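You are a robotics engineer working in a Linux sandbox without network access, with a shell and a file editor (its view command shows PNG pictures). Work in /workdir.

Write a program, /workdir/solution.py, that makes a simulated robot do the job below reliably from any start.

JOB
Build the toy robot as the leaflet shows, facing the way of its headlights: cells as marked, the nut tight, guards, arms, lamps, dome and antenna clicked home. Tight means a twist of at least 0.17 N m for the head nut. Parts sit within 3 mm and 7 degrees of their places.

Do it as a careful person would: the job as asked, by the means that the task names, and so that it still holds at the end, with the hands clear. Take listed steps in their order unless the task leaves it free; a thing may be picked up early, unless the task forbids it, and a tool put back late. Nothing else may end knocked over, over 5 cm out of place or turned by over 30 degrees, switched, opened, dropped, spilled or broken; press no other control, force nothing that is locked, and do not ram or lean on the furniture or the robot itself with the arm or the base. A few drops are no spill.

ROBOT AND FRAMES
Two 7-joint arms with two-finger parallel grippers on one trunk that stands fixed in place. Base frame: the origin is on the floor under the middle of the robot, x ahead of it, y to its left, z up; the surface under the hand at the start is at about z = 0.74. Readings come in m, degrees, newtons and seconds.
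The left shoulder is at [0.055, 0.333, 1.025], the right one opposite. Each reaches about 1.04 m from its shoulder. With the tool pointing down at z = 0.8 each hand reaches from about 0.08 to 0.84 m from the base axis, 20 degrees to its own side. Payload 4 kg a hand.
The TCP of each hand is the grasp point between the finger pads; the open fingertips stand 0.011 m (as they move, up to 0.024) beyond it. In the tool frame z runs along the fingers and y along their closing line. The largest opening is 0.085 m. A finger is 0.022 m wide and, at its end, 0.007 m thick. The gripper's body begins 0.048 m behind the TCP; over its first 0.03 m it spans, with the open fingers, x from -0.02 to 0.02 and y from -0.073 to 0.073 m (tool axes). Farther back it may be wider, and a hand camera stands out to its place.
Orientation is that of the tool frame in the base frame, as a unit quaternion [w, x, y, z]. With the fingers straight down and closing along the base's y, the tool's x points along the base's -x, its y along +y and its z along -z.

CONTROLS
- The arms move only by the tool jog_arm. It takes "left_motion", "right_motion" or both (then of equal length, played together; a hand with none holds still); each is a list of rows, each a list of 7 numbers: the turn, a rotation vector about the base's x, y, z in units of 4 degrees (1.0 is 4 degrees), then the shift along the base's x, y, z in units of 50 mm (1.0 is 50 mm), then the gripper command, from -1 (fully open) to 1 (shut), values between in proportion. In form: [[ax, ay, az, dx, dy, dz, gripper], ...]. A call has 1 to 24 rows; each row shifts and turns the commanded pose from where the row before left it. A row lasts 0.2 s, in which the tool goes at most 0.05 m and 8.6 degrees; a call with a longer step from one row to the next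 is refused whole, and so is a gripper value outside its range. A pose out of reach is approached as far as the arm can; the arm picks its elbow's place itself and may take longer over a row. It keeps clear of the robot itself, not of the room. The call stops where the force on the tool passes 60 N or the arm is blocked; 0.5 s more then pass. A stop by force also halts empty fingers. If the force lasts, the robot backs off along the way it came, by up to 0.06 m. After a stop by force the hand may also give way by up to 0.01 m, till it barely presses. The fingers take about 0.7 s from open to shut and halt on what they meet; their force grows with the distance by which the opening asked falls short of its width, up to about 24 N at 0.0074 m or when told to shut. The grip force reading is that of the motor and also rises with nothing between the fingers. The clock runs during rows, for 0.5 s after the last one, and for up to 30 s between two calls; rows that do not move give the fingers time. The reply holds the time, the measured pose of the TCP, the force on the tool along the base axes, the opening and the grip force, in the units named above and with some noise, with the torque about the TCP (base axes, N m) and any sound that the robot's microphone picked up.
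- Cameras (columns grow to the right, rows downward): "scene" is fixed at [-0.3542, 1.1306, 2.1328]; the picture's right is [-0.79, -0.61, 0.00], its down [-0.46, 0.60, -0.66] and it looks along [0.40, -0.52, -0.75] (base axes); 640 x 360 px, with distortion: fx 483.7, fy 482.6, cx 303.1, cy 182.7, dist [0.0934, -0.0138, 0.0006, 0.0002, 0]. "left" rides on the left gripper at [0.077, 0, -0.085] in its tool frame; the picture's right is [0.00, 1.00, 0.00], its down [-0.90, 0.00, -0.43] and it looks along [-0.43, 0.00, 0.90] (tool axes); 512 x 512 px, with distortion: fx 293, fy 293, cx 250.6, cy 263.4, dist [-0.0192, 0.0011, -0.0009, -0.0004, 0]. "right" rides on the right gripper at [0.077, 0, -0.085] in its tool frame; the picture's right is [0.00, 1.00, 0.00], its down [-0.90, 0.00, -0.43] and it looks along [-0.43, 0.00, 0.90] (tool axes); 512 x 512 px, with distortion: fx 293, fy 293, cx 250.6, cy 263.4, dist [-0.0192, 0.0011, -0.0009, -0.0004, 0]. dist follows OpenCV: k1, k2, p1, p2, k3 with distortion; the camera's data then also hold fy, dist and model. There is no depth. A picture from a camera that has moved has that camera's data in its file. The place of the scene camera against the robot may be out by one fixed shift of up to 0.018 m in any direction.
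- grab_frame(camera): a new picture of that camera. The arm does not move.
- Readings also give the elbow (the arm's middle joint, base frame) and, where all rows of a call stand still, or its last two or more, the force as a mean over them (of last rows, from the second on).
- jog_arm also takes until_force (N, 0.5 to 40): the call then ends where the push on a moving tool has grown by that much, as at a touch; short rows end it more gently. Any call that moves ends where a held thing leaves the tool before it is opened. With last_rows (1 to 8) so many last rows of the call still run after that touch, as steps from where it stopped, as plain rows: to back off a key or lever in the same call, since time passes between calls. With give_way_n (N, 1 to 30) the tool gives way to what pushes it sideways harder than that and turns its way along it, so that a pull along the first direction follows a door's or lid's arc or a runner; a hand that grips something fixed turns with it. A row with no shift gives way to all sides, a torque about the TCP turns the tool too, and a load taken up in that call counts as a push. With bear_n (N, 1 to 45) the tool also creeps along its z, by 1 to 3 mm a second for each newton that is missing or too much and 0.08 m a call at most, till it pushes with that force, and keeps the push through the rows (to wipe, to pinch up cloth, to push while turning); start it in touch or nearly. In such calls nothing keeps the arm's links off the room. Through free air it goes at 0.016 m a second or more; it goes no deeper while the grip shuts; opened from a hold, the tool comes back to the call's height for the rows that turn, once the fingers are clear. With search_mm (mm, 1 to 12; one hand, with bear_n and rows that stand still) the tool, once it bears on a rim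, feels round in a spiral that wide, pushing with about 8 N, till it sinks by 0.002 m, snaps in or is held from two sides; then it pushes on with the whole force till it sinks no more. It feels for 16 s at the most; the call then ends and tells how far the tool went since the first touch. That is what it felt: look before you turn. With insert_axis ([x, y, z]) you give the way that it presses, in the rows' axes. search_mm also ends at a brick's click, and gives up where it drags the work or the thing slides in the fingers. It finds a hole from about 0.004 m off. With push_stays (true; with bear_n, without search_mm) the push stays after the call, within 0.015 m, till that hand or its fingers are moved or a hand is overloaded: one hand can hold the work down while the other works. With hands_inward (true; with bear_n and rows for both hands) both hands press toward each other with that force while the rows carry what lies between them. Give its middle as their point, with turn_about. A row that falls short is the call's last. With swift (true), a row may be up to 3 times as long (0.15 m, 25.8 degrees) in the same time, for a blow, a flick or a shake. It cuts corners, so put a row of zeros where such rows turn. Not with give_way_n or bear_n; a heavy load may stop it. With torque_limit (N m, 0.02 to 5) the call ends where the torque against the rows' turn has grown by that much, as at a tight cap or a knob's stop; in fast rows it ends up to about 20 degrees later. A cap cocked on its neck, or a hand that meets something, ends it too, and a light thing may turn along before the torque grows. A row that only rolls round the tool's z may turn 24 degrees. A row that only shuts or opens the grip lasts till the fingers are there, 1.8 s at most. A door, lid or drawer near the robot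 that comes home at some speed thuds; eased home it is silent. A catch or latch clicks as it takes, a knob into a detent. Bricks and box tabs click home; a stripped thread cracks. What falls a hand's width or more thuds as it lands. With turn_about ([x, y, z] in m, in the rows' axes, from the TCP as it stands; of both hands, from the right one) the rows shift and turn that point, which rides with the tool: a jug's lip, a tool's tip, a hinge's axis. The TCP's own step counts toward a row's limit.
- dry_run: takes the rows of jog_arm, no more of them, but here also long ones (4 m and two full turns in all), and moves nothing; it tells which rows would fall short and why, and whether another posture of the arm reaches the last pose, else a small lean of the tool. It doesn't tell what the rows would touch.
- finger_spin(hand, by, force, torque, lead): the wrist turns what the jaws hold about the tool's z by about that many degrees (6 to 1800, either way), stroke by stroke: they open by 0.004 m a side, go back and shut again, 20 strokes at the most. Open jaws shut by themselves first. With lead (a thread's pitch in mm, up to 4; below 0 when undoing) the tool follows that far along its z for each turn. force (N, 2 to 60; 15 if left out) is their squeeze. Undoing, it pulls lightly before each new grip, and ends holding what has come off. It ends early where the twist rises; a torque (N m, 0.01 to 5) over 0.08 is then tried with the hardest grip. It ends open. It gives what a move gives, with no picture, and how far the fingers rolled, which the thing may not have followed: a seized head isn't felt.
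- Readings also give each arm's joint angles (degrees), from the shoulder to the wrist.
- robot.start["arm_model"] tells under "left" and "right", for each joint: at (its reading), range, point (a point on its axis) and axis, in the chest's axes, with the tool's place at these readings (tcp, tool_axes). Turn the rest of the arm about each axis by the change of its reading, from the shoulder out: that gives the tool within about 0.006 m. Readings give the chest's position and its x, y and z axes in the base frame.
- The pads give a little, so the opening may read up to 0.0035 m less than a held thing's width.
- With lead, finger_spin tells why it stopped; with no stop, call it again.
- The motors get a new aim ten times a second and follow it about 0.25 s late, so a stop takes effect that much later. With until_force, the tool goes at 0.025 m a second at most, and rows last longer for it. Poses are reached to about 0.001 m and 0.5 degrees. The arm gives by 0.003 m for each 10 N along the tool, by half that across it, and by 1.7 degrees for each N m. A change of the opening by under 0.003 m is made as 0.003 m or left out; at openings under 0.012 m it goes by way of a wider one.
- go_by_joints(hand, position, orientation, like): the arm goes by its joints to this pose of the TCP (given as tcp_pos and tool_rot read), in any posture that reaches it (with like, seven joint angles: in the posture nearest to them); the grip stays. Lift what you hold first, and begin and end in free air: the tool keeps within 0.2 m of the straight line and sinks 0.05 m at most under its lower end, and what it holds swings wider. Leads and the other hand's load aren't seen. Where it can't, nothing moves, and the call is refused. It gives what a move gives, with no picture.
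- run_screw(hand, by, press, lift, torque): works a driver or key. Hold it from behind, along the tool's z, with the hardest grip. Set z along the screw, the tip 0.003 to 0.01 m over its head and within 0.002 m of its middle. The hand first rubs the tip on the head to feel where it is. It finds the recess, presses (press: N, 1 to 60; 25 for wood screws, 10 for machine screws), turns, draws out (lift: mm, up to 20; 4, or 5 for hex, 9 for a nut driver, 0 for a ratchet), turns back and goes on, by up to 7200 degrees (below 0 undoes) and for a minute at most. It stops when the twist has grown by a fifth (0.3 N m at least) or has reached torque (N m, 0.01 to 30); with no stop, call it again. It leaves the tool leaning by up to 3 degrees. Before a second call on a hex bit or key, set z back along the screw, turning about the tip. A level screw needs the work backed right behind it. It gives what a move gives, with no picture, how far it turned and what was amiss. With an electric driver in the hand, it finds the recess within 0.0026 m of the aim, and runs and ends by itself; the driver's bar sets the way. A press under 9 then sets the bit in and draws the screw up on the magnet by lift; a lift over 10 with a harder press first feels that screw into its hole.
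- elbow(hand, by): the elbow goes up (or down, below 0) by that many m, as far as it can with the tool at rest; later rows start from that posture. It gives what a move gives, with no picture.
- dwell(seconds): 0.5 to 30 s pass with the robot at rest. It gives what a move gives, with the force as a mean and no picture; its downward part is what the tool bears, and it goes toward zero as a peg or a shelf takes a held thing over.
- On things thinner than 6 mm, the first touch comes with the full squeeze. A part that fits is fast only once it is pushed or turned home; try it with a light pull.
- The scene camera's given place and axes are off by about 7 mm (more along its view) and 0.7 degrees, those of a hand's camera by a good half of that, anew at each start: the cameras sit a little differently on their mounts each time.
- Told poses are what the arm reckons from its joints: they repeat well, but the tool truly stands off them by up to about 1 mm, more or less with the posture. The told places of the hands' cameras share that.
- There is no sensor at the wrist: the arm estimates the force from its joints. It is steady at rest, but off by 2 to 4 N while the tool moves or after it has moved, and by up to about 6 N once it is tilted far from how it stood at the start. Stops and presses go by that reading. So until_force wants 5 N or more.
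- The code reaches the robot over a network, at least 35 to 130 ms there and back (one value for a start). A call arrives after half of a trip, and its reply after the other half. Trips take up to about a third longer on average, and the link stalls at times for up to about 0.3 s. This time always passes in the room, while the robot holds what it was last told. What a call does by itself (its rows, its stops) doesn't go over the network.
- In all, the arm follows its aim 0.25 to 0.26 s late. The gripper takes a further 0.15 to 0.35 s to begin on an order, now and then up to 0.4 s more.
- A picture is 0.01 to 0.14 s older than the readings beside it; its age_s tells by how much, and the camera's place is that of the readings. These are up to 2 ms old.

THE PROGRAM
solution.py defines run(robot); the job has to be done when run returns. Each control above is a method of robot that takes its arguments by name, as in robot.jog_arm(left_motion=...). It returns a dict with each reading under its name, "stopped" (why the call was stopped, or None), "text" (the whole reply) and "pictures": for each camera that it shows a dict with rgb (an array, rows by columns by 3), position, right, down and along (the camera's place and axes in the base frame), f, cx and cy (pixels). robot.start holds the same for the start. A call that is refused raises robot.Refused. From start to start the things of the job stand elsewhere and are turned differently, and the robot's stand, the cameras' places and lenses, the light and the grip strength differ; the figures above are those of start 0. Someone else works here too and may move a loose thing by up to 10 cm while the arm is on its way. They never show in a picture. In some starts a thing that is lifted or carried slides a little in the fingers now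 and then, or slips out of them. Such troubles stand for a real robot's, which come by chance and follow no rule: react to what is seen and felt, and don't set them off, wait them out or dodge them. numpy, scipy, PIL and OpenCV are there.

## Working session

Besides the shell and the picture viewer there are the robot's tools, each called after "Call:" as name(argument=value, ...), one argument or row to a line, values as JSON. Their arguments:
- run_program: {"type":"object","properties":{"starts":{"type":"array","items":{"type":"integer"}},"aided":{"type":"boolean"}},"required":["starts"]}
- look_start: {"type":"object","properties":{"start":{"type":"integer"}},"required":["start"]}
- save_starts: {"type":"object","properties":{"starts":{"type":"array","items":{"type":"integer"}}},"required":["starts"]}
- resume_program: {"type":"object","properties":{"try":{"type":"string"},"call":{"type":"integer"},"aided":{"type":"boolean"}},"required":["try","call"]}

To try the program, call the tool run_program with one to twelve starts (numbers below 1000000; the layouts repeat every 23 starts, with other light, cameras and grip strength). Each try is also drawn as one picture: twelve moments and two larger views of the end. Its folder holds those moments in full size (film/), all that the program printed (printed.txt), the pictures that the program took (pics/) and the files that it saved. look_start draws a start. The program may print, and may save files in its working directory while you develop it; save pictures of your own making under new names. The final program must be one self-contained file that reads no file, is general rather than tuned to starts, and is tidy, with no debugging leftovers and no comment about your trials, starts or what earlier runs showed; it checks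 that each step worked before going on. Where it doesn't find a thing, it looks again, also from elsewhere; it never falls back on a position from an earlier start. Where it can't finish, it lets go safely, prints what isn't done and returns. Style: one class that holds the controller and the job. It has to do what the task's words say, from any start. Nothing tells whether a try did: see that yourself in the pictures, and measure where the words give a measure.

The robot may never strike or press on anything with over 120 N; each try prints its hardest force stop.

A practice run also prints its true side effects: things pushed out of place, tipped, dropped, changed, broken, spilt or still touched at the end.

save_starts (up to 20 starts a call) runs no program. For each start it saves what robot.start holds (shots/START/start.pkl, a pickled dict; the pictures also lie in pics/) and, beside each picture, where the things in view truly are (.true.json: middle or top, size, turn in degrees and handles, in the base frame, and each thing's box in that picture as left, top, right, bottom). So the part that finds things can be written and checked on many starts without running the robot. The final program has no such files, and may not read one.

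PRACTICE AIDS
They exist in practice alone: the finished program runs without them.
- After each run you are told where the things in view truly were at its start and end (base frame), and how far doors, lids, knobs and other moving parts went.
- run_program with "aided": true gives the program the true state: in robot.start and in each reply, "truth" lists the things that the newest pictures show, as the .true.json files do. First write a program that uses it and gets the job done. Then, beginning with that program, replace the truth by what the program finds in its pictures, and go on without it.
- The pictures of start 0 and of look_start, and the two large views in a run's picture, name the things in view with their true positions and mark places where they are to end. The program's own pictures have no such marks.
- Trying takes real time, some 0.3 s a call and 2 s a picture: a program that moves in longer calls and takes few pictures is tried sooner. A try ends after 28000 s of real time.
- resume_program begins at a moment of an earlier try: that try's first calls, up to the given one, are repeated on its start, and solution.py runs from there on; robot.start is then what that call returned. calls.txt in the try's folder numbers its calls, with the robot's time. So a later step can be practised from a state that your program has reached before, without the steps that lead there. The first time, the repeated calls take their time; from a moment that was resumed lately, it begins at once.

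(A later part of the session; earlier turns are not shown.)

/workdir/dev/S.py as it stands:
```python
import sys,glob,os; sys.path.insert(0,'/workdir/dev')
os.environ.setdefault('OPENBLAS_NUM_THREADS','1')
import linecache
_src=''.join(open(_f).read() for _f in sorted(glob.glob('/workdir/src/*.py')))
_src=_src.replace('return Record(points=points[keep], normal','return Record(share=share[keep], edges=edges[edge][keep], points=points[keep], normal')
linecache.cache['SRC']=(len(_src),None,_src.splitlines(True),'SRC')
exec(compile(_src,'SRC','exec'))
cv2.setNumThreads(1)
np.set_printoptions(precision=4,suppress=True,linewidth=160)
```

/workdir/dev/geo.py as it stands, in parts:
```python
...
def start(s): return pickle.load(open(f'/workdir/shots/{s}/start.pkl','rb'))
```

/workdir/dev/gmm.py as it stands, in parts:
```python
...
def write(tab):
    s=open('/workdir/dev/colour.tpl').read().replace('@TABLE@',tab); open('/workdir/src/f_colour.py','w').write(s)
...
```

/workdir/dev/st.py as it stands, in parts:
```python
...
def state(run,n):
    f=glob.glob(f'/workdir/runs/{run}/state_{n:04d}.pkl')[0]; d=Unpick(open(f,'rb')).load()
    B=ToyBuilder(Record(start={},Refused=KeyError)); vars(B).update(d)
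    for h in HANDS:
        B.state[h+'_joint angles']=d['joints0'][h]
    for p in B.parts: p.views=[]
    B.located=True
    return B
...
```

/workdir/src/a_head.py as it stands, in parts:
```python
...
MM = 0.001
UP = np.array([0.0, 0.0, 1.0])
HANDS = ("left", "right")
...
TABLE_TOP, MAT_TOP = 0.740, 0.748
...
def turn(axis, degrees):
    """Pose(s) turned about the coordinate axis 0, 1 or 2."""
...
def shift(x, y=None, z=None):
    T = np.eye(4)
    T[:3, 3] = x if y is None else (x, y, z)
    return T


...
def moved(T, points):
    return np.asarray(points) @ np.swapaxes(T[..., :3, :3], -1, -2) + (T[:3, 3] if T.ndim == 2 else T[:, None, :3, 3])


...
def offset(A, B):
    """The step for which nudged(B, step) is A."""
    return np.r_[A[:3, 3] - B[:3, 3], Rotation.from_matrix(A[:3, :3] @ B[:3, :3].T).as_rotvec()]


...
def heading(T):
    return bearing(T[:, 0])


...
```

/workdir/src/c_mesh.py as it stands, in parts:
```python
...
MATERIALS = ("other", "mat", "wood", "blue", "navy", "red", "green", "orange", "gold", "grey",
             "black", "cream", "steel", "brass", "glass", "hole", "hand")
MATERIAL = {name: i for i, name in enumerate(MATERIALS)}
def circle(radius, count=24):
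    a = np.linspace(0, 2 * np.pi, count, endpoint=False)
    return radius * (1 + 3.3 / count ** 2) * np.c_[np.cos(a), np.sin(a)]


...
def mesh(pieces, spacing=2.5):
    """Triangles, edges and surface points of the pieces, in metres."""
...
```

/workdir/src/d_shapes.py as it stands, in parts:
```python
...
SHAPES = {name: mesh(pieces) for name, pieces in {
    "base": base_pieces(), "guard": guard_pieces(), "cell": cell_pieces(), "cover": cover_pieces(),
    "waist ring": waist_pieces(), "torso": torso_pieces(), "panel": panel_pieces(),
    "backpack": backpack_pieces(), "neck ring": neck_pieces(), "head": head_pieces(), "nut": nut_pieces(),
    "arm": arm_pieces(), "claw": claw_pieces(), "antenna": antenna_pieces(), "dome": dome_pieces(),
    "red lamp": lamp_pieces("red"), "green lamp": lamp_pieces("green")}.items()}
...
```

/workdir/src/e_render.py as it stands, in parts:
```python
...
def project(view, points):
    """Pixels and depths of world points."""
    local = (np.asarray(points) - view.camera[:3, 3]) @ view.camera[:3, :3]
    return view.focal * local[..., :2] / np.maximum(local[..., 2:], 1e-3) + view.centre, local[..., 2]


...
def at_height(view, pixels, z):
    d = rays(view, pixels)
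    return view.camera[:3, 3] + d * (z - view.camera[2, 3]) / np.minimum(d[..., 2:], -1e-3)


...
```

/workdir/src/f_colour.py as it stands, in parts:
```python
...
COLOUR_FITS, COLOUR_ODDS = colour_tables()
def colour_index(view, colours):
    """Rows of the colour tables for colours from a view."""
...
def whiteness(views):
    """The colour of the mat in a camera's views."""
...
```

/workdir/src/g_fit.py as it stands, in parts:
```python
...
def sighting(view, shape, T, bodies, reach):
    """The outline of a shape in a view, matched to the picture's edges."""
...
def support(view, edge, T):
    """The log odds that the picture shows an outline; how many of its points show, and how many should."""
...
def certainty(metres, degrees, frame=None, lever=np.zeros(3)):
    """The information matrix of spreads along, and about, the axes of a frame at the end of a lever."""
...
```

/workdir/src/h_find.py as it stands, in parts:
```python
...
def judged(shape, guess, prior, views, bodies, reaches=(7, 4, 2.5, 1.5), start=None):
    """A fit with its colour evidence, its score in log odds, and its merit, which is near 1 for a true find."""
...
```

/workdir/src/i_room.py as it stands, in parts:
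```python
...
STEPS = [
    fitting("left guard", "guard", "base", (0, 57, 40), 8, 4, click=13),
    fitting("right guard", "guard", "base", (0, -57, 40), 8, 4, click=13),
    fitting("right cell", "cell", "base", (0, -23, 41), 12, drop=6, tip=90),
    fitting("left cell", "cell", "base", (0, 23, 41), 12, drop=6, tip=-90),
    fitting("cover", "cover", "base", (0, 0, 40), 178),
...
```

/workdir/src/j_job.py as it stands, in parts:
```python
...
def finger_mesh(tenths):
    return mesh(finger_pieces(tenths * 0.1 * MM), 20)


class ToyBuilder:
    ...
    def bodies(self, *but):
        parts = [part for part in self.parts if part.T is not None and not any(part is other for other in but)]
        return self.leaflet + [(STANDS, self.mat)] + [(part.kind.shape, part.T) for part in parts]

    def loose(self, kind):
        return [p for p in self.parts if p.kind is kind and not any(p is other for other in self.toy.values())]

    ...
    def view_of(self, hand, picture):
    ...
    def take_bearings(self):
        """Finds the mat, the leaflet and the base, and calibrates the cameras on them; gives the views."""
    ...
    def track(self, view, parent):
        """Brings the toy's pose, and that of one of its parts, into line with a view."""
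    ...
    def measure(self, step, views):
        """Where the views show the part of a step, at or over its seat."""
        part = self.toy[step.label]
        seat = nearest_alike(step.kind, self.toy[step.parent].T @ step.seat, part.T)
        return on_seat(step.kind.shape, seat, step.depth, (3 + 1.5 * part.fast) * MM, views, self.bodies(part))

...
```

```bash
cd /workdir/dev; cat > rp.py <<'EOF'
# rebuild the program's perception offline from a clean run's pictures
from S import *
import json,re
class Replay(ToyBuilder):
    def __init__(s,run):
        super().__init__(Record(start={},Refused=KeyError)); s.run=run
        s.files=[f for f in sorted(glob.glob(f'/workdir/runs/{run}/pics/*.png'),key=lambda f:int(os.path.basename(f).split('_')[0])) if not os.path.basename(f).startswith('000')]; s.k=0
    def load(s,f,width=None):
        if isinstance(f,int): f=[g for g in s.files if int(os.path.basename(g).split('_')[0])==f][0]
        hand=f[:-4].split('_')[-1]; p=json.load(open(f[:-4]+'.json')); p['rgb']=cv2.imread(f)[:,:,::-1].copy()
        s.state[hand+'_tcp_pos']=(0,0,0); s.state[hand+'_tool_rot']=(1,0,0,0); s.state[hand+'_grip_width']=width or .085
        v=s.view_of(hand,p); v.n=int(os.path.basename(f).split('_')[0])
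        if width==0:
            def sc(w):
                m=finger_mesh(round(w*1e4)); q=Record(**vars(v)); q.fingers=mesh([Record(**vars(x)) for x in []],20) if 0 else m
                e=sighting(v,m,v.tool,[],2); return support(v,e,v.tool)[0]
            ws=np.arange(0,.086,.002); w=ws[np.argmax([sc(w) for w in ws])]; ws=w+np.arange(-.0015,.0016,.0005); ws=ws[(ws>=0)&(ws<=.0851)]; w=ws[np.argmax([sc(w) for w in ws])]
            v.fingers=finger_mesh(round(w*1e4)); v.width=w
        return v
    def next(s): s.k+=1; return s.load(s.files[s.k-1])
    def look(s,hand): return s.next()
    def look_round(s,places): return [s.next() for _ in places]
    def look_at(s,*a): return [s.next()]
    def add(s,label,spin=0):
        st=[x for x in STEPS if x.label==label][0]; p=s.loose(st.kind)[0]; p.T=s.toy[st.parent].T@st.seat@turn(2,spin); s.toy[label]=p; return st,p
def overlay(v,bodies,scale=2):
    im=cv2.resize(v.image,None,fx=scale,fy=scale,interpolation=cv2.INTER_CUBIC)[:,:,::-1].copy()
    for shape,T,others in bodies:
        e=sighting(v,shape,T,others,2)
        if e is None: continue
        for p,t in zip(project(v,moved(T,e.points))[0],e.trust): cv2.circle(im,tuple(np.int32((p+.5)*scale)),1,(0,255,0) if t>.5 else (255,0,255),-1)
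    return im
def d6(A,Bb):
    d=offset(A,Bb); return '[%.1f %.1f %.1f | %.1f %.1f %.1f]'%(*d[:3]*1000,*np.degrees(d[3:]))
def tone(v,x,y):
    c=v.image[y-2:y+3,x-2:x+3].reshape(-1,3).mean(0); r,g,b=c*128/v.white; t=r+g+b+45
    f=COLOUR_FITS[colour_index(v,c[None])[0]]
    return c.round(),np.round((100*np.log(t/429),300*(b-g)/t,300*(r-g)/t)),{m:round(float(f[MATERIAL[m]]),2) for m in MATERIALS if f[MATERIAL[m]]>.15 and m!='other'}
EOF
cat > q29.py <<'EOF'
from rp import *
B=Replay('025_start250'); views=B.take_bearings(); print(B.whites,B.toy['base'].T[:3,3],heading(B.toy['base'].T))
for l in ('left guard','right guard','right cell','left cell'): B.add(l)
s,p=B.add('cover'); V=[]
for n in (317,326,334):
    v=B.load(n,0); V.append(v); print(n,v.width); B.track(v,B.toy['base']); f=B.measure(s,V); print(d6(f.T,p.T),f.home,'merit %.2f match %.2f share %.2f lead %.1f ev %.0f'%(f.merit,f.match,f.share,f.lead,f.evidence))
v=V[0]
for xy in ((250,260),(200,230),(250,290),(170,250),(330,250),(100,60),(480,100),(380,20)): print(xy,*tone(v,*xy))
cv2.imwrite('/workdir/view/a.png',np.hstack([overlay(v,[(p.kind.shape,p.T,B.bodies(p))]) for v in V[:2]]))
EOF
./py q29.py
```

```text
{'left': array([141.5409, 126.7277,  87.0447]), 'right': array([156.3514, 137.2805, 101.5823])} [0.6728 0.0612 0.748 ] -155.39759270526736Traceback (most recent call last):
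  File "/workdir/dev/q29.py", line 6, in <module>
    v=B.load(n,0); V.append(v); print(n,v.width); B.track(v,B.toy['base']); f=B.measure(s,V); print(d6(f.T,p.T),f.home,'merit %.2f match %.2f share %.2f lead %.1f ev %.0f'%(f.merit,f.match,f.share,f.lead,f.evidence))
  File "/workdir/dev/rp.py", line 17, in load
    ws=np.arange(0,.086,.002); w=ws[np.argmax([sc(w) for w in ws])]; ws=w+np.arange(-.0015,.0016,.0005); ws=ws[(ws>=0)&(ws<=.0851)]; w=ws[np.argmax([sc(w) for w in ws])]
                                               ~~^^^
  File "/workdir/dev/rp.py", line 16, in sc
    e=sighting(v,m,v.tool,[],2); return support(v,e,v.tool)[0]
                                        ~~~~~~~^^^^^^^^^^^^
  File "SRC", line 794, in support
    miss = misses(view, edge, T)[0]
           ~~~~~~^^^^^^^^^^^^^^^
  File "SRC", line 772, in misses
    world = moved(T, edge.points)
                     ^^^^^^^^^^^
AttributeError: 'NoneType' object has no attribute 'points'
```

```bash
cd /workdir/dev; python - <<'EOF'
s=open('rp.py').read()
s=s.replace("return support(v,e,v.tool)[0]","return -1e9 if e is None else support(v,e,v.tool)[0]")
open('rp.py','w').write(s)
EOF
./py q29.py
```

```text
{'left': array([141.5409, 126.7277,  87.0447]), 'right': array([156.3514, 137.2805, 101.5823])} [0.6728 0.0612 0.748 ] -155.39759270526736
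317 0.07200000000000001
[0.0 -0.0 101.0 | 0.0 0.0 0.0] False merit -0.08 match 0.00 share 0.50 lead 0.0 ev 0
326 0.006
[-1.0 -0.8 1.4 | -0.0 0.3 0.0] True merit 0.33 match 0.42 share 0.58 lead 4.2 ev 6115
334 0.006
[0.0 0.0 171.0 | 0.0 0.0 0.0] False merit -0.08 match 0.00 share 0.50 lead 0.0 ev 0
(250, 260) [ 35.  71. 113.] [-31.  90. -39.] {'blue': 0.16, 'navy': 0.78}
(200, 230) [ 7.  8. 16.] [-165.   55.   -7.] {'blue': 0.17, 'navy': 0.82}
(250, 290) [ 6. 25. 57.] [-99. 111. -36.] {'blue': 0.16, 'navy': 0.53}
(170, 250) [104. 119. 120.] [  2.  38. -18.] {'blue': 0.84}
(330, 250) [123. 137. 135.] [ 14.  36. -17.] {'blue': 0.84}
(100, 60) [120. 126. 106.] [  2.  20. -13.] {'grey': 0.82, 'black': 0.54, 'cream': 0.19, 'steel': 0.84}
(480, 100) [164. 150. 102.] [14. -1. -2.] {'mat': 0.87, 'cream': 0.87, 'glass': 0.21}
(380, 20) [62. 69. 66.] [-47.  31. -15.] {'blue': 0.83}
```

View /workdir/view/a.png

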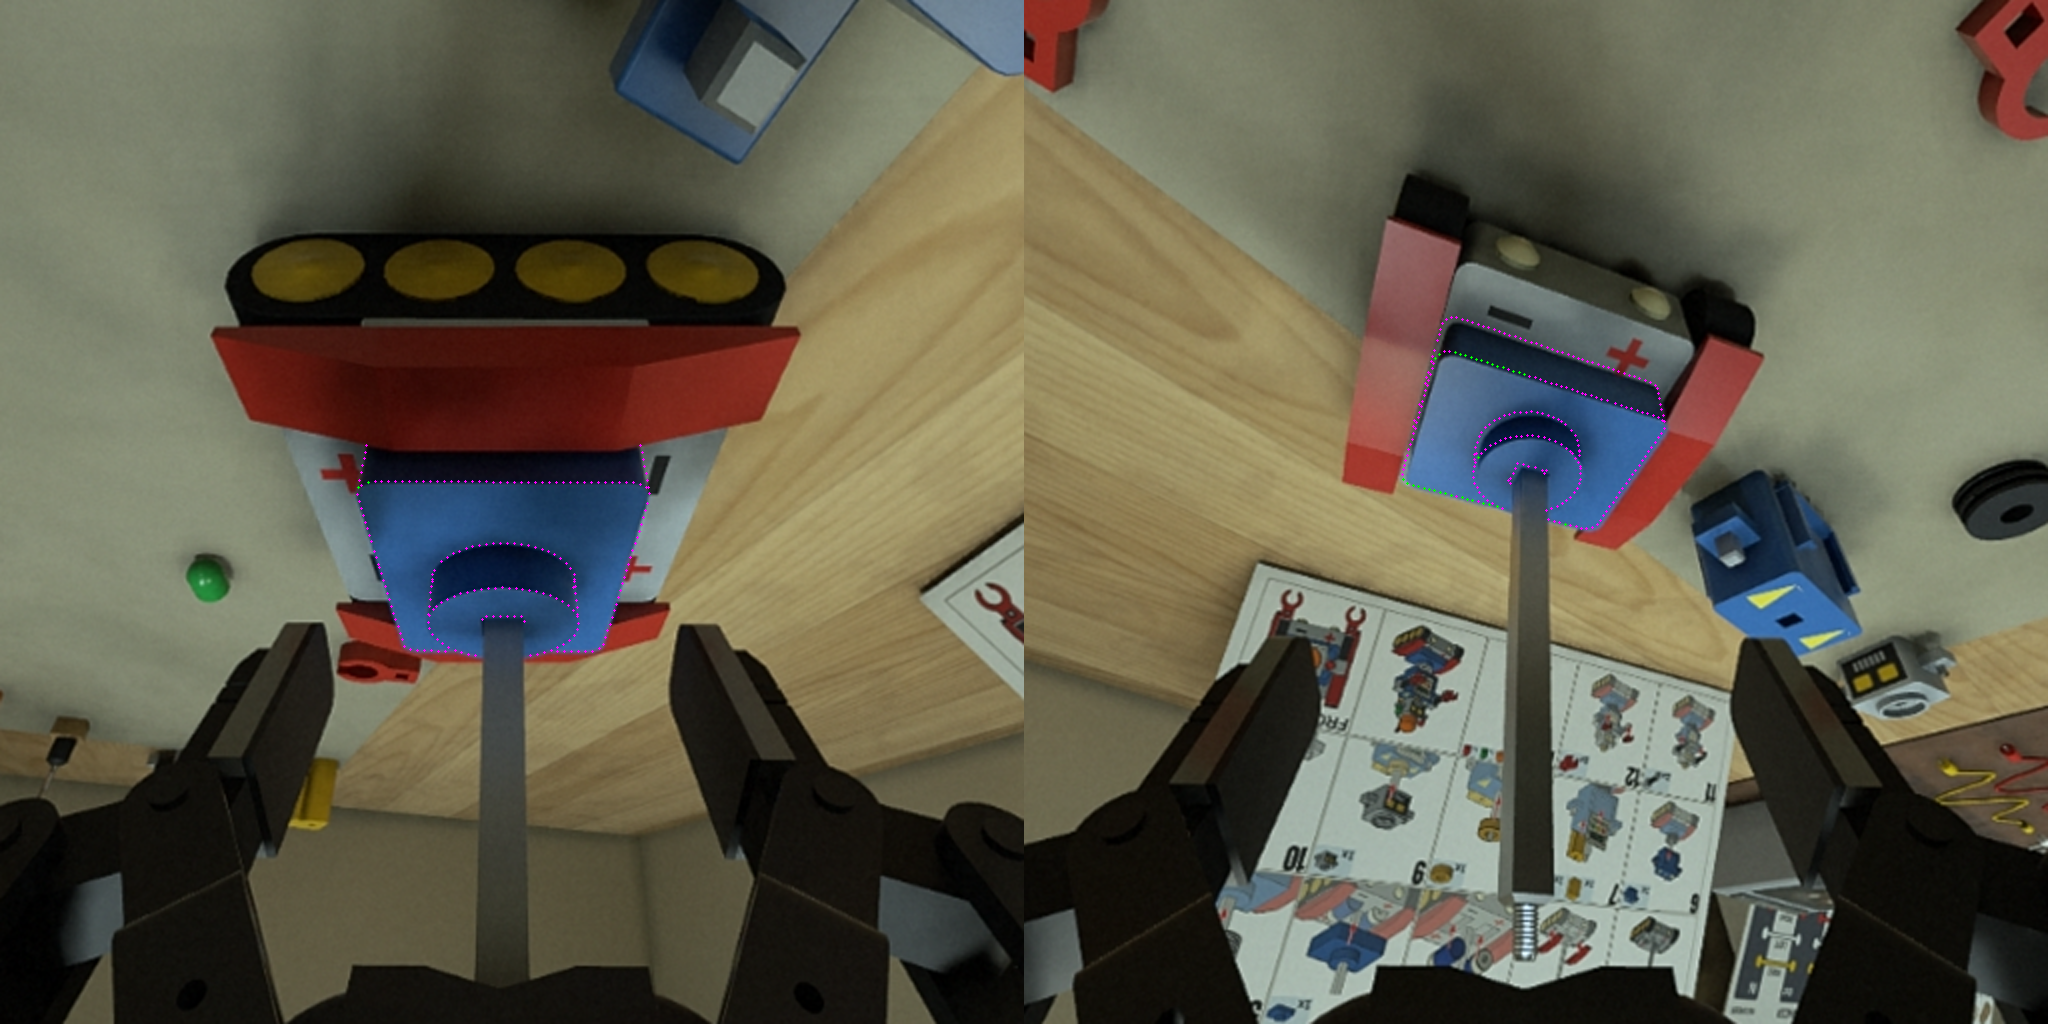

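```bash
cd /workdir/dev; cat > q30.py <<'EOF'
from rp import *
import pickle
def samples(views):
    pixels = np.mgrid[4:508:6, 4:316:6].reshape(2, -1).T; colours = []
    for view in views:
        x, y, _ = at_height(view, pixels, MAT_TOP).T
        colours.append(view.image[pixels[:, 1], pixels[:, 0]][(x > 0.2) & (x < 0.75) & (np.abs(y - 0.1) < 0.55)])
    return np.concatenate(colours) + 1.0
out={}; seen=set()
for d in sorted(glob.glob('/workdir/runs/*_start*')):
    run=os.path.basename(d); B=Replay(run)
    if int(run[:3])<8 or len(B.files)<12 or not os.path.basename(B.files[0]).startswith('002') or run[4:] in seen: continue
    seen.add(run[4:]); V=[B.next() for _ in range(10)]
    for h in HANDS:
        for k in (6,10): 
            W=[v for v in V[:k] if v.hand==h]; out[run,h,k]=(samples(W),whiteness(W))
pickle.dump(out,open('whites.pkl','wb')); print(len(out))
EOF
./py q30.py; cat > q31.py <<'EOF'
from rp import *
B=Replay('025_start243'); views=B.take_bearings(); print(B.whites,B.toy['base'].T[:3,3],heading(B.toy['base'].T))
for l in [s.label for s in STEPS[:11]]: B.add(l)
v=B.load(518,0); B.track(v,B.toy['head'])
v=B.load(540,.0246); B.track(v,B.toy['head'])
s,p=B.add('nut'); V=[]
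v=B.load(555,0); V.append(v); print(v.width); T=B.toy['head'].T; B.track(v,B.toy['head']); print(d6(B.toy['head'].T,T))
seat=B.toy['head'].T@s.seat; p.T=seat
for fast in (False,True):
    p.fast=fast; f=B.measure(s,V); print(d6(f.T,seat),f.home,'merit %.2f match %.2f share %.2f lead %.1f ev %.0f'%(f.merit,f.match,f.share,f.lead,f.evidence))
for up in range(-4,13,2):
    g=judged(s.kind.shape, shift(up*MM * UP) @ seat, certainty((0.0007, 0.0007, 0.002), (2, 2, 3)), V, B.bodies(p), (4, 2.5, 1.5)); print(up,d6(g.T,seat),'score %.1f merit %.2f'%(g.score,g.merit))
cv2.imwrite('/workdir/view/a.png',np.hstack([overlay(v,[(p.kind.shape,T,B.bodies(p)),(SHAPES['head'],B.toy['head'].T,B.bodies(B.toy['head']))],5)[850:1650,850:1650] for T in (seat,f.T)]))
EOF
./py q31.py
```

```text
148
{'left': array([126.3238, 113.1548,  86.782 ]), 'right': array([164.2047, 145.0225, 109.1142])} [0.5188 0.1403 0.748 ] 179.98716612505024
0.0315
[-0.2 2.2 0.1 | 0.1 -0.0 0.4]
[-0.6 0.4 0.7 | -0.5 0.4 -2.4] True merit 1.03 match 0.84 share 1.00 lead 10.6 ev 1119
[-0.6 0.4 0.7 | -0.5 0.4 -2.4] True merit 1.03 match 0.84 share 1.00 lead 10.6 ev 1119
-4 [-0.8 0.5 0.2 | -0.6 0.7 -0.5] score 228.3 merit 1.02
-2 [-0.7 0.5 0.4 | -0.5 0.6 -1.7] score 232.2 merit 1.03
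0 [-0.7 0.5 0.4 | -0.4 0.5 -2.2] score 233.3 merit 1.02
2 [-0.7 0.5 0.5 | -0.4 0.5 -2.1] score 234.0 merit 1.02
4 [-0.6 0.4 0.7 | -0.5 0.4 -2.4] score 234.4 merit 1.03
6 [-0.5 0.3 0.8 | -0.6 0.4 -2.4] score 229.9 merit 1.02
8 [-0.5 0.3 0.9 | -0.5 0.4 -1.4] score 224.7 merit 1.02
10 [-0.0 0.2 8.3 | -2.4 -2.5 -0.0] score 57.7 merit 0.43
12 [-0.4 0.6 11.9 | 0.0 -1.2 0.6] score 13.6 merit 0.32
```

View /workdir/view/a.png

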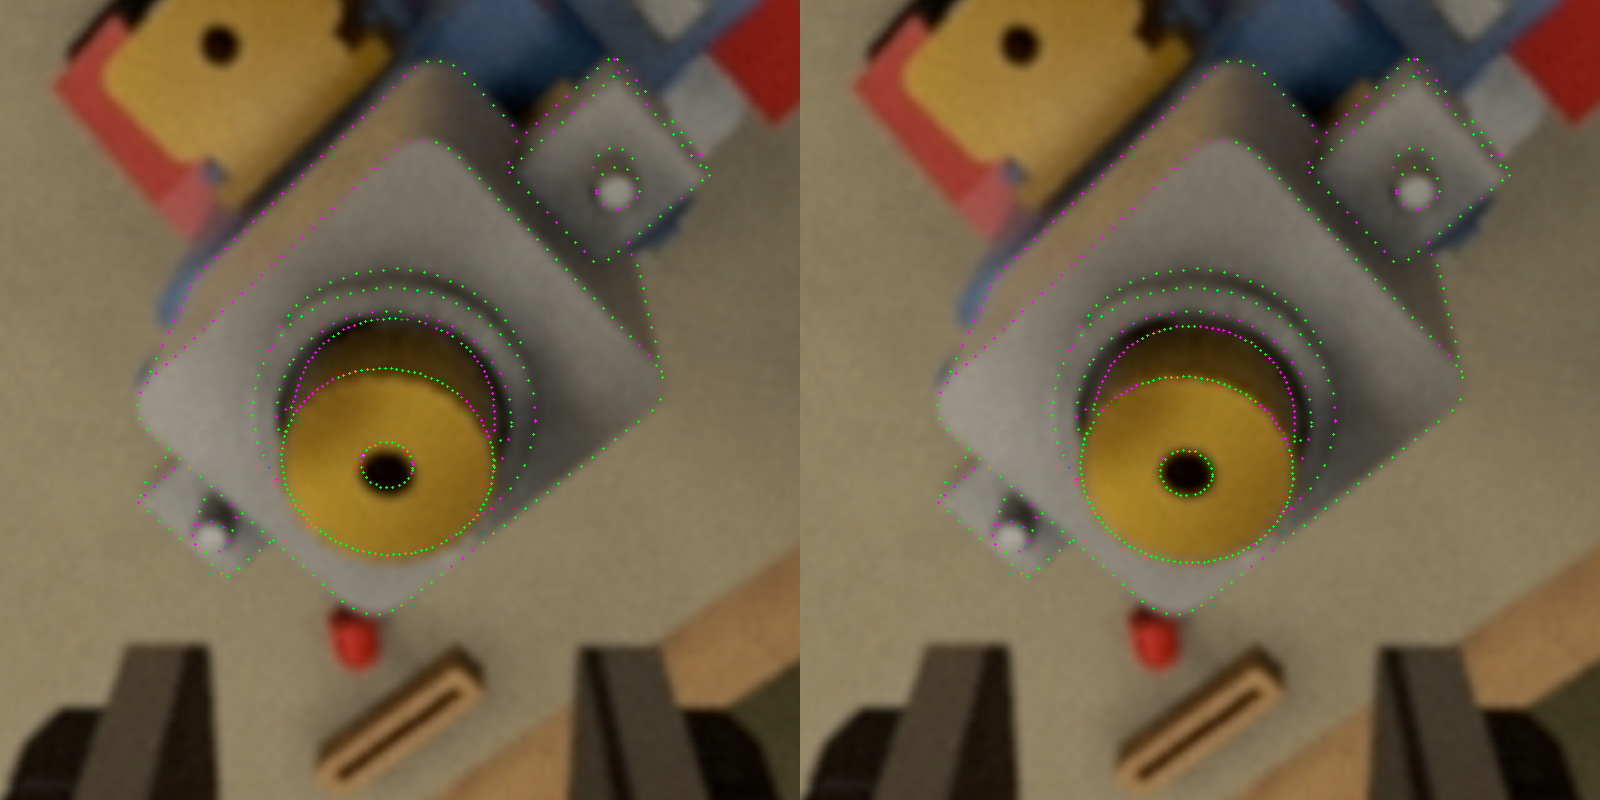

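```bash
cd /workdir/dev; cat >> q31.py <<'EOF'
for spin in np.arange(0,31,1.5):
    p.T=seat@turn(2,spin); p.fast=True; f=B.measure(s,V); print(spin,d6(f.T,p.T),f.home,'merit %.2f lead %.1f ev %.0f'%(f.merit,f.lead,f.evidence))
EOF
./py q31.py | tail -21; grep -n '"nut"' -B1 -A3 ../src/d_shapes.py; grep -h "CHECK nut" /workdir/runs/02[24]*/log.txt
```

```text
0.0 [-0.6 0.4 0.7 | -0.5 0.4 -2.4] True merit 1.03 lead 10.6 ev 1119
1.5 [-0.7 0.5 0.4 | -0.4 0.4 -0.9] True merit 1.03 lead 10.6 ev 1118
3.0 [-0.7 0.5 0.4 | -0.4 0.5 0.1] True merit 1.02 lead 10.6 ev 1119
4.5 [-0.6 0.4 0.7 | -0.5 0.5 0.5] True merit 1.03 lead 10.6 ev 1119
6.0 [-0.7 0.5 0.4 | -0.4 0.4 1.8] True merit 1.02 lead 10.5 ev 1118
7.5 [-0.7 0.5 0.4 | -0.4 0.5 1.0] True merit 1.03 lead 10.6 ev 1117
9.0 [-0.7 0.5 0.4 | -0.4 0.5 0.1] True merit 1.03 lead 10.6 ev 1118
10.5 [-0.6 0.4 0.7 | -0.5 0.4 -0.1] True merit 1.03 lead 10.6 ev 1119
12.0 [-0.7 0.5 0.5 | -0.4 0.5 -0.6] True merit 1.03 lead 10.6 ev 1118
13.5 [-0.7 0.5 0.5 | -0.5 0.5 -1.9] True merit 1.02 lead 10.6 ev 1118
15.0 [-0.6 0.4 0.6 | -0.5 0.5 -1.8] True merit 1.04 lead 10.7 ev 1118
16.5 [-0.6 0.4 0.6 | -0.5 0.5 -0.8] True merit 1.04 lead 10.6 ev 1119
18.0 [-0.7 0.5 0.4 | -0.4 0.4 0.8] True merit 1.03 lead 10.6 ev 1118
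19.5 [-0.6 0.4 0.7 | -0.5 0.5 0.8] True merit 1.04 lead 10.6 ev 1117
21.0 [-0.6 0.4 0.7 | -0.6 0.5 1.5] True merit 1.02 lead 10.5 ev 1118
22.5 [-0.6 0.4 0.7 | -0.5 0.4 1.1] True merit 1.02 lead 10.6 ev 1120
24.0 [-0.6 0.3 0.8 | -0.6 0.5 0.2] True merit 1.02 lead 10.5 ev 1120
25.5 [-0.7 0.5 0.4 | -0.4 0.5 0.2] True merit 1.03 lead 10.6 ev 1118
27.0 [-0.7 0.5 0.5 | -0.4 0.5 -0.6] True merit 1.03 lead 10.6 ev 1118
28.5 [-0.6 0.3 0.7 | -0.6 0.5 -1.6] True merit 1.03 lead 10.5 ev 1119
30.0 [-0.7 0.5 0.4 | -0.5 0.5 -0.6] True merit 1.02 lead 10.5 ev 1118
176-    "waist ring": waist_pieces(), "torso": torso_pieces(), "panel": panel_pieces(),
177:    "backpack": backpack_pieces(), "neck ring": neck_pieces(), "head": head_pieces(), "nut": nut_pieces(),
178-    "arm": arm_pieces(), "claw": claw_pieces(), "antenna": antenna_pieces(), "dome": dome_pieces(),
179-    "red lamp": lamp_pieces("red"), "green lamp": lamp_pieces("green")}.items()}
180-MAT = mesh(block("mat", (-140, 140), (-430, 430), (-8, 0)), 40)
  v64 CHECK nut home=True fast=True [0.7 -0.4 -0.3 | 0.6 1.7 0.0] m=1.02 lead 2.5 ev 1039
  v69 CHECK nut home=True fast=True [0.3 0.3 0.7 | -0.2 0.2 -0.0] m=1.05 lead 10.9 ev 1221
  v113 CHECK nut home=True fast=True [0.0 0.0 0.0 | -0.0 0.0 -0.0] m=-0.08 lead 0.0 ev 0
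  v62 CHECK nut home=True fast=True [-0.8 -0.1 -0.8 | 0.7 0.3 -0.0] m=1.04 lead 10.3 ev 1055
  v113 CHECK nut home=True fast=True [0.0 0.0 0.0 | 0.0 0.0 0.0] m=-0.08 lead 0.0 ev 0
  v78 CHECK nut home=True fast=True [1.0 0.2 -0.7 | 1.1 -1.8 0.0] m=0.87 lead 4.6 ev 144
  v138 CHECK nut home=True fast=True [0.0 0.0 0.0 | -0.0 0.0 0.0] m=-0.08 lead 0.0 ev 0
  v62 CHECK nut home=True fast=True [-0.2 0.4 0.1 | 0.2 0.2 0.0] m=1.02 lead 6.8 ev 1127
  v128 CHECK nut home=True fast=True [0.0 0.0 0.0 | 0.0 0.0 0.0] m=-0.08 lead 0.0 ev 0
  v64 CHECK nut home=True fast=True [-0.7 0.1 -0.6 | 0.3 0.0 0.0] m=1.03 lead 6.6 ev 1093
  v113 CHECK nut home=True fast=True [0.0 0.0 0.0 | 0.0 0.0 0.0] m=-0.08 lead 0.0 ev 0
  v63 CHECK nut home=True fast=True [-0.6 1.2 -1.7 | 0.6 -0.2 -0.0] m=1.04 lead 6.8 ev 1084
  v103 CHECK nut home=True fast=True [0.0 0.0 0.0 | 0.0 0.0 0.0] m=-0.08 lead 0.0 ev 0
  v72 CHECK nut home=True fast=True [0.1 0.1 0.9 | -0.7 0.5 0.0] m=1.02 lead 7.6 ev 1238
  v132 CHECK nut home=True fast=True [0.0 0.0 0.0 | 0.0 0.0 0.0] m=-0.08 lead 0.0 ev 0
  v64 CHECK nut home=True fast=True [-0.7 -0.2 0.6 | 0.8 0.5 0.0] m=1.07 lead 10.5 ev 1060
  v113 CHECK nut home=True fast=True [0.0 0.0 0.0 | 0.0 0.0 0.0] m=-0.08 lead 0.0 ev 0
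  v79 CHECK nut home=True fast=True [0.2 0.3 -0.3 | -0.8 0.8 -0.0] m=1.01 lead 8.3 ev 1064
  v130 CHECK nut home=True fast=True [0.0 0.0 0.0 | -0.0 -0.0 0.0] m=-0.08 lead 0.0 ev 0
  v62 CHECK nut home=True fast=True [-0.1 -0.3 -0.3 | -0.9 -0.8 0.0] m=1.05 lead 10.8 ev 1143
  v121 CHECK nut home=True fast=True [0.0 0.0 0.0 | 0.0 0.0 0.0] m=-0.08 lead 0.0 ev 0
  v64 CHECK nut home=True fast=True [-0.0 -0.1 1.2 | 0.2 0.1 0.0] m=0.99 lead 8.9 ev 1762
  v114 CHECK nut home=True fast=True [0.0 0.0 0.0 | 0.0 0.0 0.0] m=-0.08 lead 0.0 ev 0
  v63 CHECK nut home=True fast=True [0.6 0.2 -1.4 | -0.6 2.3 -0.0] m=0.98 lead 2.4 ev 970
  v120 CHECK nut home=True fast=True [0.0 0.0 0.0 | 0.0 -0.0 0.0] m=-0.08 lead 0.0 ev 0
  v63 CHECK nut home=True fast=True [-0.0 0.1 0.6 | -0.2 0.6 0.0] m=1.10 lead 11.5 ev 1279
  v110 CHECK nut home=True fast=True [0.0 0.0 0.0 | 0.0 0.0 -0.0] m=-0.08 lead 0.0 ev 0
  v65 CHECK nut home=True fast=True [0.9 0.2 -1.1 | -0.1 1.5 -0.0] m=1.02 lead 2.7 ev 957
  v112 CHECK nut home=True fast=True [0.0 0.0 0.0 | 0.0 -0.0 0.0] m=-0.08 lead 0.0 ev 0
  v67 CHECK nut home=True fast=True [-0.6 -0.8 -0.9 | -1.5 -0.7 0.0] m=1.05 lead 6.9 ev 1067
  v110 CHECK nut home=True fast=True [0.0 0.0 0.0 | 0.0 0.0 0.0] m=-0.08 lead 0.0 ev 0
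  v67 CHECK nut home=True fast=True [-0.5 0.1 0.5 | -0.6 0.5 0.0] m=1.03 lead 10.2 ev 1065
  v107 CHECK nut home=True fast=True [0.0 0.0 0.0 | 0.0 0.0 -0.0] m=-0.08 lead 0.0 ev 0
  v66 CHECK nut home=True fast=True [0.4 -0.1 -0.2 | 0.6 1.4 0.0] m=1.09 lead 10.9 ev 1103
  v64 CHECK nut home=True fast=True [0.2 0.4 -0.6 | -0.5 1.0 0.0] m=1.04 lead 8.1 ev 1191
  v105 CHECK nut home=True fast=True [0.0 0.0 0.0 | 0.0 0.0 0.0] m=-0.08 lead 0.0 ev 0
  v72 CHECK nut home=True fast=True [0.5 0.1 -0.6 | -0.1 -0.3 -0.0] m=1.05 lead 7.1 ev 1190
  v135 CHECK nut home=True fast=True [0.0 0.0 0.0 | -0.0 0.0 0.0] m=-0.08 lead 0.0 ev 0
  v62 CHECK nut home=True fast=True [0.1 -0.3 0.9 | -0.0 -1.4 -0.0] m=1.03 lead 10.8 ev 1170
  v102 CHECK nut home=True fast=True [0.0 0.0 0.0 | 0.0 0.0 0.0] m=-0.08 lead 0.0 ev 0
  v68 CHECK nut home=True fast=True [0.1 0.5 -0.1 | 1.0 -0.5 0.0] m=0.98 lead 10.8 ev 1247
  v128 CHECK nut home=True fast=True [0.0 0.0 0.0 | 0.0 0.0 0.0] m=-0.08 lead 0.0 ev 0
  v68 CHECK nut home=True fast=True [0.2 0.0 1.4 | 0.9 -0.3 -0.0] m=1.07 lead 10.6 ev 1086
  v109 CHECK nut home=True fast=True [0.0 0.0 0.0 | 0.0 -0.0 0.0] m=-0.08 lead 0.0 ev 0
  v60 CHECK nut home=True fast=True [0.5 0.8 -1.2 | -0.2 -0.4 -0.0] m=1.06 lead 7.9 ev 1170
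  v100 CHECK nut home=True fast=True [0.0 0.0 0.0 | 0.0 0.0 0.0] m=-0.08 lead 0.0 ev 0
```

```bash
cd /workdir/runs; grep -h -B1 -A1 "finger_spin" 024_start21[1-4]/log.txt | cut -c1-420; echo; grep -h finger_spin */log.txt | sed -E 's/.*\} //; s/F=.*\| /| /' | sed -E 's/[0-9.]+/N/g' | sort | uniq -c | sort -rn | cut -c1-330
```

```text
      #502 t=812 jog_arm {'bear_n': 5, 'torque_limit': 0.15}  F=[0.2 1.2 2.8] z=994.7 w=24.0 | 
      #503 t=871 finger_spin {'hand': 'right', 'by': 720, 'lead': 1.0, 'torque': 0.25, 'force': 20}  F=[ 1.5  3.3 -2.6] z=993.3 w=37.6 | fingers rolled: 720.0 strokes: 5
      #504 t=930 finger_spin {'hand': 'right', 'by': 720, 'lead': 1.0, 'torque': 0.25, 'force': 20}  F=[-0.8  1.  -1.5] z=991.2 w=37.6 | fingers rolled: 720.0 strokes: 5
      #506 t=998 finger_spin {'hand': 'right', 'by': 720, 'lead': 1.0, 'torque': 0.25, 'force': 20} the twist at the wrist rose to the torque asked for F=[ 1.   1.3 -0.5] z=990.1 w=37.6 | fingers rolled: 683.0 strokes: 6 stopped: the twist at the wrist rose to the torque asked for
    v63 toy [-0.1 -0.1 -0.3 | -0.0 -0.0 -0.1] m=0.97 parent [-0.1 0.0 -0.2 | -0.0 0.2 -0.0] m=0.83
--
      #500 t=777 jog_arm {'bear_n': 5, 'torque_limit': 0.15}  F=[-0.4 -0.5  4. ] z=995.1 w=24.9 | 
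      #501 t=836 finger_spin {'hand': 'right', 'by': 720, 'lead': 1.0, 'torque': 0.25, 'force': 20}  F=[-2.5 -1.7  1.5] z=993.3 w=37.5 | fingers rolled: 720.0 strokes: 5
      #502 t=895 finger_spin {'hand': 'right', 'by': 720, 'lead': 1.0, 'torque': 0.25, 'force': 20}  F=[-1.4  0.5  2.5] z=992.2 w=37.5 | fingers rolled: 720.0 strokes: 5
      #504 t=962 finger_spin {'hand': 'right', 'by': 720, 'lead': 1.0, 'torque': 0.25, 'force': 20} the twist at the wrist rose to the torque asked for F=[-2.3  0.4  0.8] z=991.4 w=37.5 | fingers rolled: 607.0 strokes: 6 stopped: the twist at the wrist rose to the torque asked for
    v65 toy [0.0 0.4 -0.3 | 0.0 0.0 -0.1] m=0.98 parent [0.1 0.1 0.1 | 0.0 -0.3 -0.1] m=0.86
--
      #519 t=868 jog_arm {'bear_n': 5, 'torque_limit': 0.15}  F=[1.2 1.5 4.3] z=994.3 w=24.8 | 
      #520 t=929 finger_spin {'hand': 'left', 'by': 720, 'lead': 1.0, 'torque': 0.25, 'force': 20}  F=[-1.   0.7  1.3] z=992.3 w=37.6 | fingers rolled: 720.0 strokes: 5
      #521 t=990 finger_spin {'hand': 'left', 'by': 720, 'lead': 1.0, 'torque': 0.25, 'force': 20}  F=[-1.1  0.6  0.9] z=991.4 w=37.2 | fingers rolled: 720.0 strokes: 5
      #523 t=1045 finger_spin {'hand': 'left', 'by': 720, 'lead': 1.0, 'torque': 0.25, 'force': 20} the twist at the wrist rose to the torque asked for F=[-2.5  1.6 -0.3] z=991.2 w=37.2 | fingers rolled: 536.0 strokes: 5 stopped: the twist at the wrist rose to the torque asked for
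    v67 toy [0.1 0.2 -0.1 | 0.2 -0.0 -0.3] m=0.91 parent [0.1 -0.1 0.1 | -0.0 -0.1 -0.0] m=0.67
--
      #545 t=945 jog_arm {'bear_n': 5, 'torque_limit': 0.15} row 4 (left hand): the torque grew by the amount asked; the commanded pose is now the measured one F=[ 2.4  1.1 -1.7] z=995.7 w=24.9 | 
      #547 t=1005 finger_spin {'hand': 'left', 'by': 720, 'lead': 1.0, 'torque': 0.25, 'force': 20}  F=[ 0.5  0.2 -0.3] z=994.5 w=38.1 | fingers rolled: 720.0 strokes: 5
      #548 t=1063 finger_spin {'hand': 'left', 'by': 720, 'lead': 1.0, 'torque': 0.25, 'force': 20}  F=[ 0.6 -0.1 -0.1] z=991.8 w=38.1 | fingers rolled: 720.0 strokes: 5
      #550 t=1123 finger_spin {'hand': 'left', 'by': 720, 'lead': 1.0, 'torque': 0.25, 'force': 20}  F=[-0.9  0.5  0.1] z=991.4 w=37.5 | fingers rolled: 720.0 strokes: 5
      #552 t=1147 finger_spin {'hand': 'left', 'by': 720, 'lead': 1.0, 'torque': 0.25, 'force': 20} the twist at the wrist rose to the torque asked for F=[-0.2  0.7 -3. ] z=993.3 w=37.5 | fingers rolled: 17.0 strokes: 2 stopped: the twist at the wrist rose to the torque asked for
    v67 toy [-1.4 -0.0 -0.2 | 0.1 0.0 -0.2] m=0.92 parent [0.0 -0.1 0.1 | -0.2 0.1 -0.3] m=0.71

    126  | fingers rolled: N strokes: N
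     58 the twist at the wrist rose to the torque asked for | fingers rolled: N strokes: N stopped: the twist at the wrist rose to the torque asked for
      2  | the right upper arm leant on something, up to N N fingers rolled: N strokes: N
      1 the twist at the wrist rose to the torque asked for | the right upper arm leant on something, up to N N fingers rolled: N strokes: N stopped: the twist at the wrist rose to the torque asked for
```

```bash
cd /workdir/runs; for r in 025_*; do python - $r <<'EOF'
import sys
L=[l.split() for l in open(sys.argv[1]+'/calls.txt')]
i=[k for k,l in enumerate(L) if l[3]=='finger_spin']
if i: print(sys.argv[1],' '.join('%s:%.1f'%(L[k][3][:3],float(L[k][1])-float(L[k-1][1])) for k in range(i[0]-4,min(i[-1]+5,i[0]+11))))
EOF
done; grep -h -A8 "take nut" 024_start212/log.txt | cut -c1-200
```

```text
025_start230 jog:1.7 dwe:1.2 jog:2.6 dwe:1.1 fin:50.0 fin:61.3 jog:0.9 fin:70.0 jog:1.2 jog:2.3 dwe:1.2 gra:0.2
025_start232 jog:0.9 jog:1.9 dwe:1.2 jog:2.1 fin:59.7 fin:59.8 jog:0.8 fin:68.3 jog:1.1 jog:2.2 dwe:1.2 gra:0.1
025_start233 jog:0.8 jog:1.3 dwe:1.1 jog:1.4 fin:58.9 fin:59.5 jog:0.8 fin:67.9 jog:1.1 jog:2.2 dwe:1.1 gra:0.1
025_start238 jog:0.7 jog:1.9 dwe:1.0 jog:5.2 fin:58.6 jog:0.7 fin:59.2 jog:0.7 fin:53.5 jog:1.1 jog:2.2 dwe:1.0 gra:0.0
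025_start239 jog:0.8 jog:1.6 dwe:1.1 jog:3.0 fin:58.8 fin:59.6 fin:66.6 jog:1.2 jog:2.2 dwe:1.1 gra:0.0
025_start240 jog:0.7 jog:1.8 dwe:1.1 jog:6.0 fin:59.6 fin:60.1 jog:0.8 fin:53.9 jog:1.1 jog:2.2 dwe:1.0 gra:0.0
025_start241 jog:0.8 jog:1.8 dwe:1.1 jog:1.6 fin:58.6 fin:58.6 jog:0.8 fin:66.8 jog:1.1 jog:2.2 dwe:1.1 gra:0.0
025_start243 jog:0.9 jog:1.9 dwe:1.1 jog:5.7 fin:60.2 fin:61.0 fin:32.1 jog:1.5 jog:2.2 dwe:1.2 gra:0.1 jog:3.1 elb:1.6 jog:1.4 jog:2.7
025_start247 jog:0.8 jog:1.9 dwe:1.1 jog:3.4 fin:58.8 fin:59.5 jog:0.8 fin:66.5 jog:1.2 jog:2.2 dwe:1.2 gra:0.1
025_start249 jog:1.3 dwe:1.1 jog:1.0 dwe:1.0 fin:49.5 fin:59.9 jog:0.8 fin:60.2 jog:0.8 fin:14.6 jog:0.9 jog:2.2 dwe:1.0 gra:0.1
025_start252 jog:2.0 dwe:1.1 jog:2.6 dwe:1.1 fin:61.3 fin:60.9 fin:68.2 jog:1.2 jog:2.2 dwe:1.1 gra:0.1
  take nut right cost 2.5 lean 10/9 open 36 at [0.22 0.31 0.74] up 1->0 tip [3. 0. 5.]
    v59 inspect [-0.8 -1.1 0.4 | -0.5 1.9 0.0] m=1.13 lead 2.8 2.6 plain 
  taken w=24.9/24.6
  SET DOWN nut [0.42 0.23 0.75]
    v60 held [-0.5 -0.0 0.2 | -0.2 2.5 -0.7] m=1.11 n=192
    v61 inspect [-0.5 0.1 0.0 | 0.2 -0.2 -0.0] m=1.01 lead 3.2 plain 
  take nut right cost 1.3 lean 0/0 open 36 at [0.42 0.23 0.75] up 0->0 tip [0. 0. 8.]
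    v62 inspect [-0.2 0.1 -0.0 | 0.0 -0.0 0.0] m=1.13 lead 2.7 3.8 plain 
  taken w=24.9/24.6
    v63 held [-0.2 -0.1 0.7 | 0.7 2.3 -0.4] m=0.98 n=201
    v63 toy [1.0 0.3 -0.3 | 0.2 -0.2 0.1] m=0.96 parent [-0.1 0.1 -0.2 | 0.2 -0.0 0.1] m=0.83
    v64 held [0.2 0.0 -0.2 | 0.1 0.3 -0.4] m=0.99 n=202
    v64 toy [0.0 -0.1 0.1 | -0.0 0.1 -0.0] m=0.96 parent [-0.3 -0.1 0.0 | -0.1 0.7 0.1] m=0.87
      #498 t=770 jog_arm {'until_force': 6} row 4 (right hand): touch F=[0.1 0.1 2.1] z=995.9 w=24.9 | 
  lowered to 6.8 peck [0. 0. 0.] F [0.1 0.  1.9]
```

```bash
cd /workdir; cat > solution.py <<'EOF'
import cv2
def run(robot):
    print(robot.start["text"]); print(robot.start["stopped"])
    robot.dwell(seconds=0.5)
    robot.grab_frame(camera="left")
EOF
```

```text
(no output)
```

Call:
resume_program(
  try="025_start243",
  call=501,
)

```text
start 243: the program ran to its end; ended at 979 s after 2 calls; force stops 0; side effects: toy nut is still touched; picture: runs/026_start243/film.png
truly, at the start (base frame, m): robot drive base middle [0.518, 0.14, 0.857], turned -90.0 degrees; round cell middle [0.465, 0.432, 0.761], turned 59.0 degrees; round cell middle [0.374, 0.385, 0.761], turned -4.0 degrees; battery cover middle [0.473, 0.576, 0.764], turned 93.0 degrees; waist ring middle [0.46, 0.303, 0.757], turned 42.0 degrees; robot torso middle [0.582, 0.318, 0.782], turned -156.0 degrees; chest panel middle [0.373, 0.3, 0.775], turned -90.0 degrees; robot backpack middle [0.643, -0.083, 0.768], turned 15.0 degrees; neck ring middle [0.321, 0.225, 0.75], turned -56.0 degrees; robot head middle [0.591, 0.537, 0.77], turned 142.0 degrees; robot claw middle [0.427, -0.309, 0.75], turned 129.0 degrees; robot claw middle [0.35, -0.097, 0.754], turned -176.0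 degrees; track guard middle [0.569, 0.015, 0.754], turned 109.0 degrees; track guard middle [0.538, -0.05, 0.754], turned -90.0 degrees; head nut middle [0.356, 0.434, 0.757], turned -52.0 degrees; robot arm middle [0.591, -0.248, 0.759], turned -59.0 degrees
truly, at the end (base frame, m): robot drive base middle [0.518, 0.141, 0.857], turned -90.0 degrees; battery cover middle [0.518, 0.142, 0.805], turned -90.0 degrees; waist ring middle [0.518, 0.142, 0.831], turned 42.0 degrees; robot torso middle [0.519, 0.141, 0.874], turned -90.0 degrees; chest panel middle [0.494, 0.141, 0.879], turned -90.0 degrees; robot backpack middle [0.557, 0.142, 0.877], turned -90.0 degrees; neck ring middle [0.519, 0.141, 0.914], turned -85.0 degrees; robot head middle [0.519, 0.141, 0.942], turned -90.0 degrees; robot claw middle [0.427, -0.309, 0.75], turned 129.0 degrees; robot claw middle [0.35, -0.097, 0.754], turned -176.0 degrees; track guard middle [0.518, 0.198, 0.795], turned -90.0 degrees; track guard middle [0.518, 0.084, 0.795], turned 90.0 degrees; head nut middle [0.518, 0.141, 0.968], turned 25.0 degrees; robot arm middle [0.591, -0.248, 0.759], turned -59.0 degrees; red ear lamp middle [0.405, 0.288, 0.755], turned 56.0 degrees; robot arm middle [0.463, -0.113, 0.759], turned -118.0 degrees
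time: 977.5
left_tcp_pos: [0.5176, 0.138, 1.0015]
left_tool_rot: [-0.039, 0.926, -0.376, -0.018]
left_contact_force: [0.2, 0.3, -0.8]
left_mean force: [0.65, -0.1, 0.59]
left_ft_torque: [0.18, 0.04, -0.07]
left_grip_width: 0.0
left_finger_force: 23.0
left_joint angles: [19.3, 29.7, -10.0, 75.8, 9.4, 77.6, 13.7]
left_elbow: [0.2569, 0.2661, 1.391]
right_tcp_pos: [0.44, -0.3001, 1.0905]
right_tool_rot: [0.0, 1.0, -0.002, -0.003]
right_contact_force: [0.4, 1.0, -0.7]
right_mean force: [0.4, 1.03, -0.67]
right_ft_torque: [0.15, 0.05, -0.37]
right_grip_width: 0.0851
right_finger_force: 0.1
right_joint angles: [28.5, 9.9, 29.6, 88.4, -4.9, 83.3, 1.2]
right_elbow: [0.1289, -0.2991, 1.439]
chest position: [0.0001, 0.0001, 1.0249]
chest axes: [[1.0, 0.0, 0.0], [0.0, 1.0, 0.0], [0.0, 0.0, 1.0]]
fingers rolled: 194.0
strokes: 3
stopped: the grip shut on nothing
the grip shut on nothing
```

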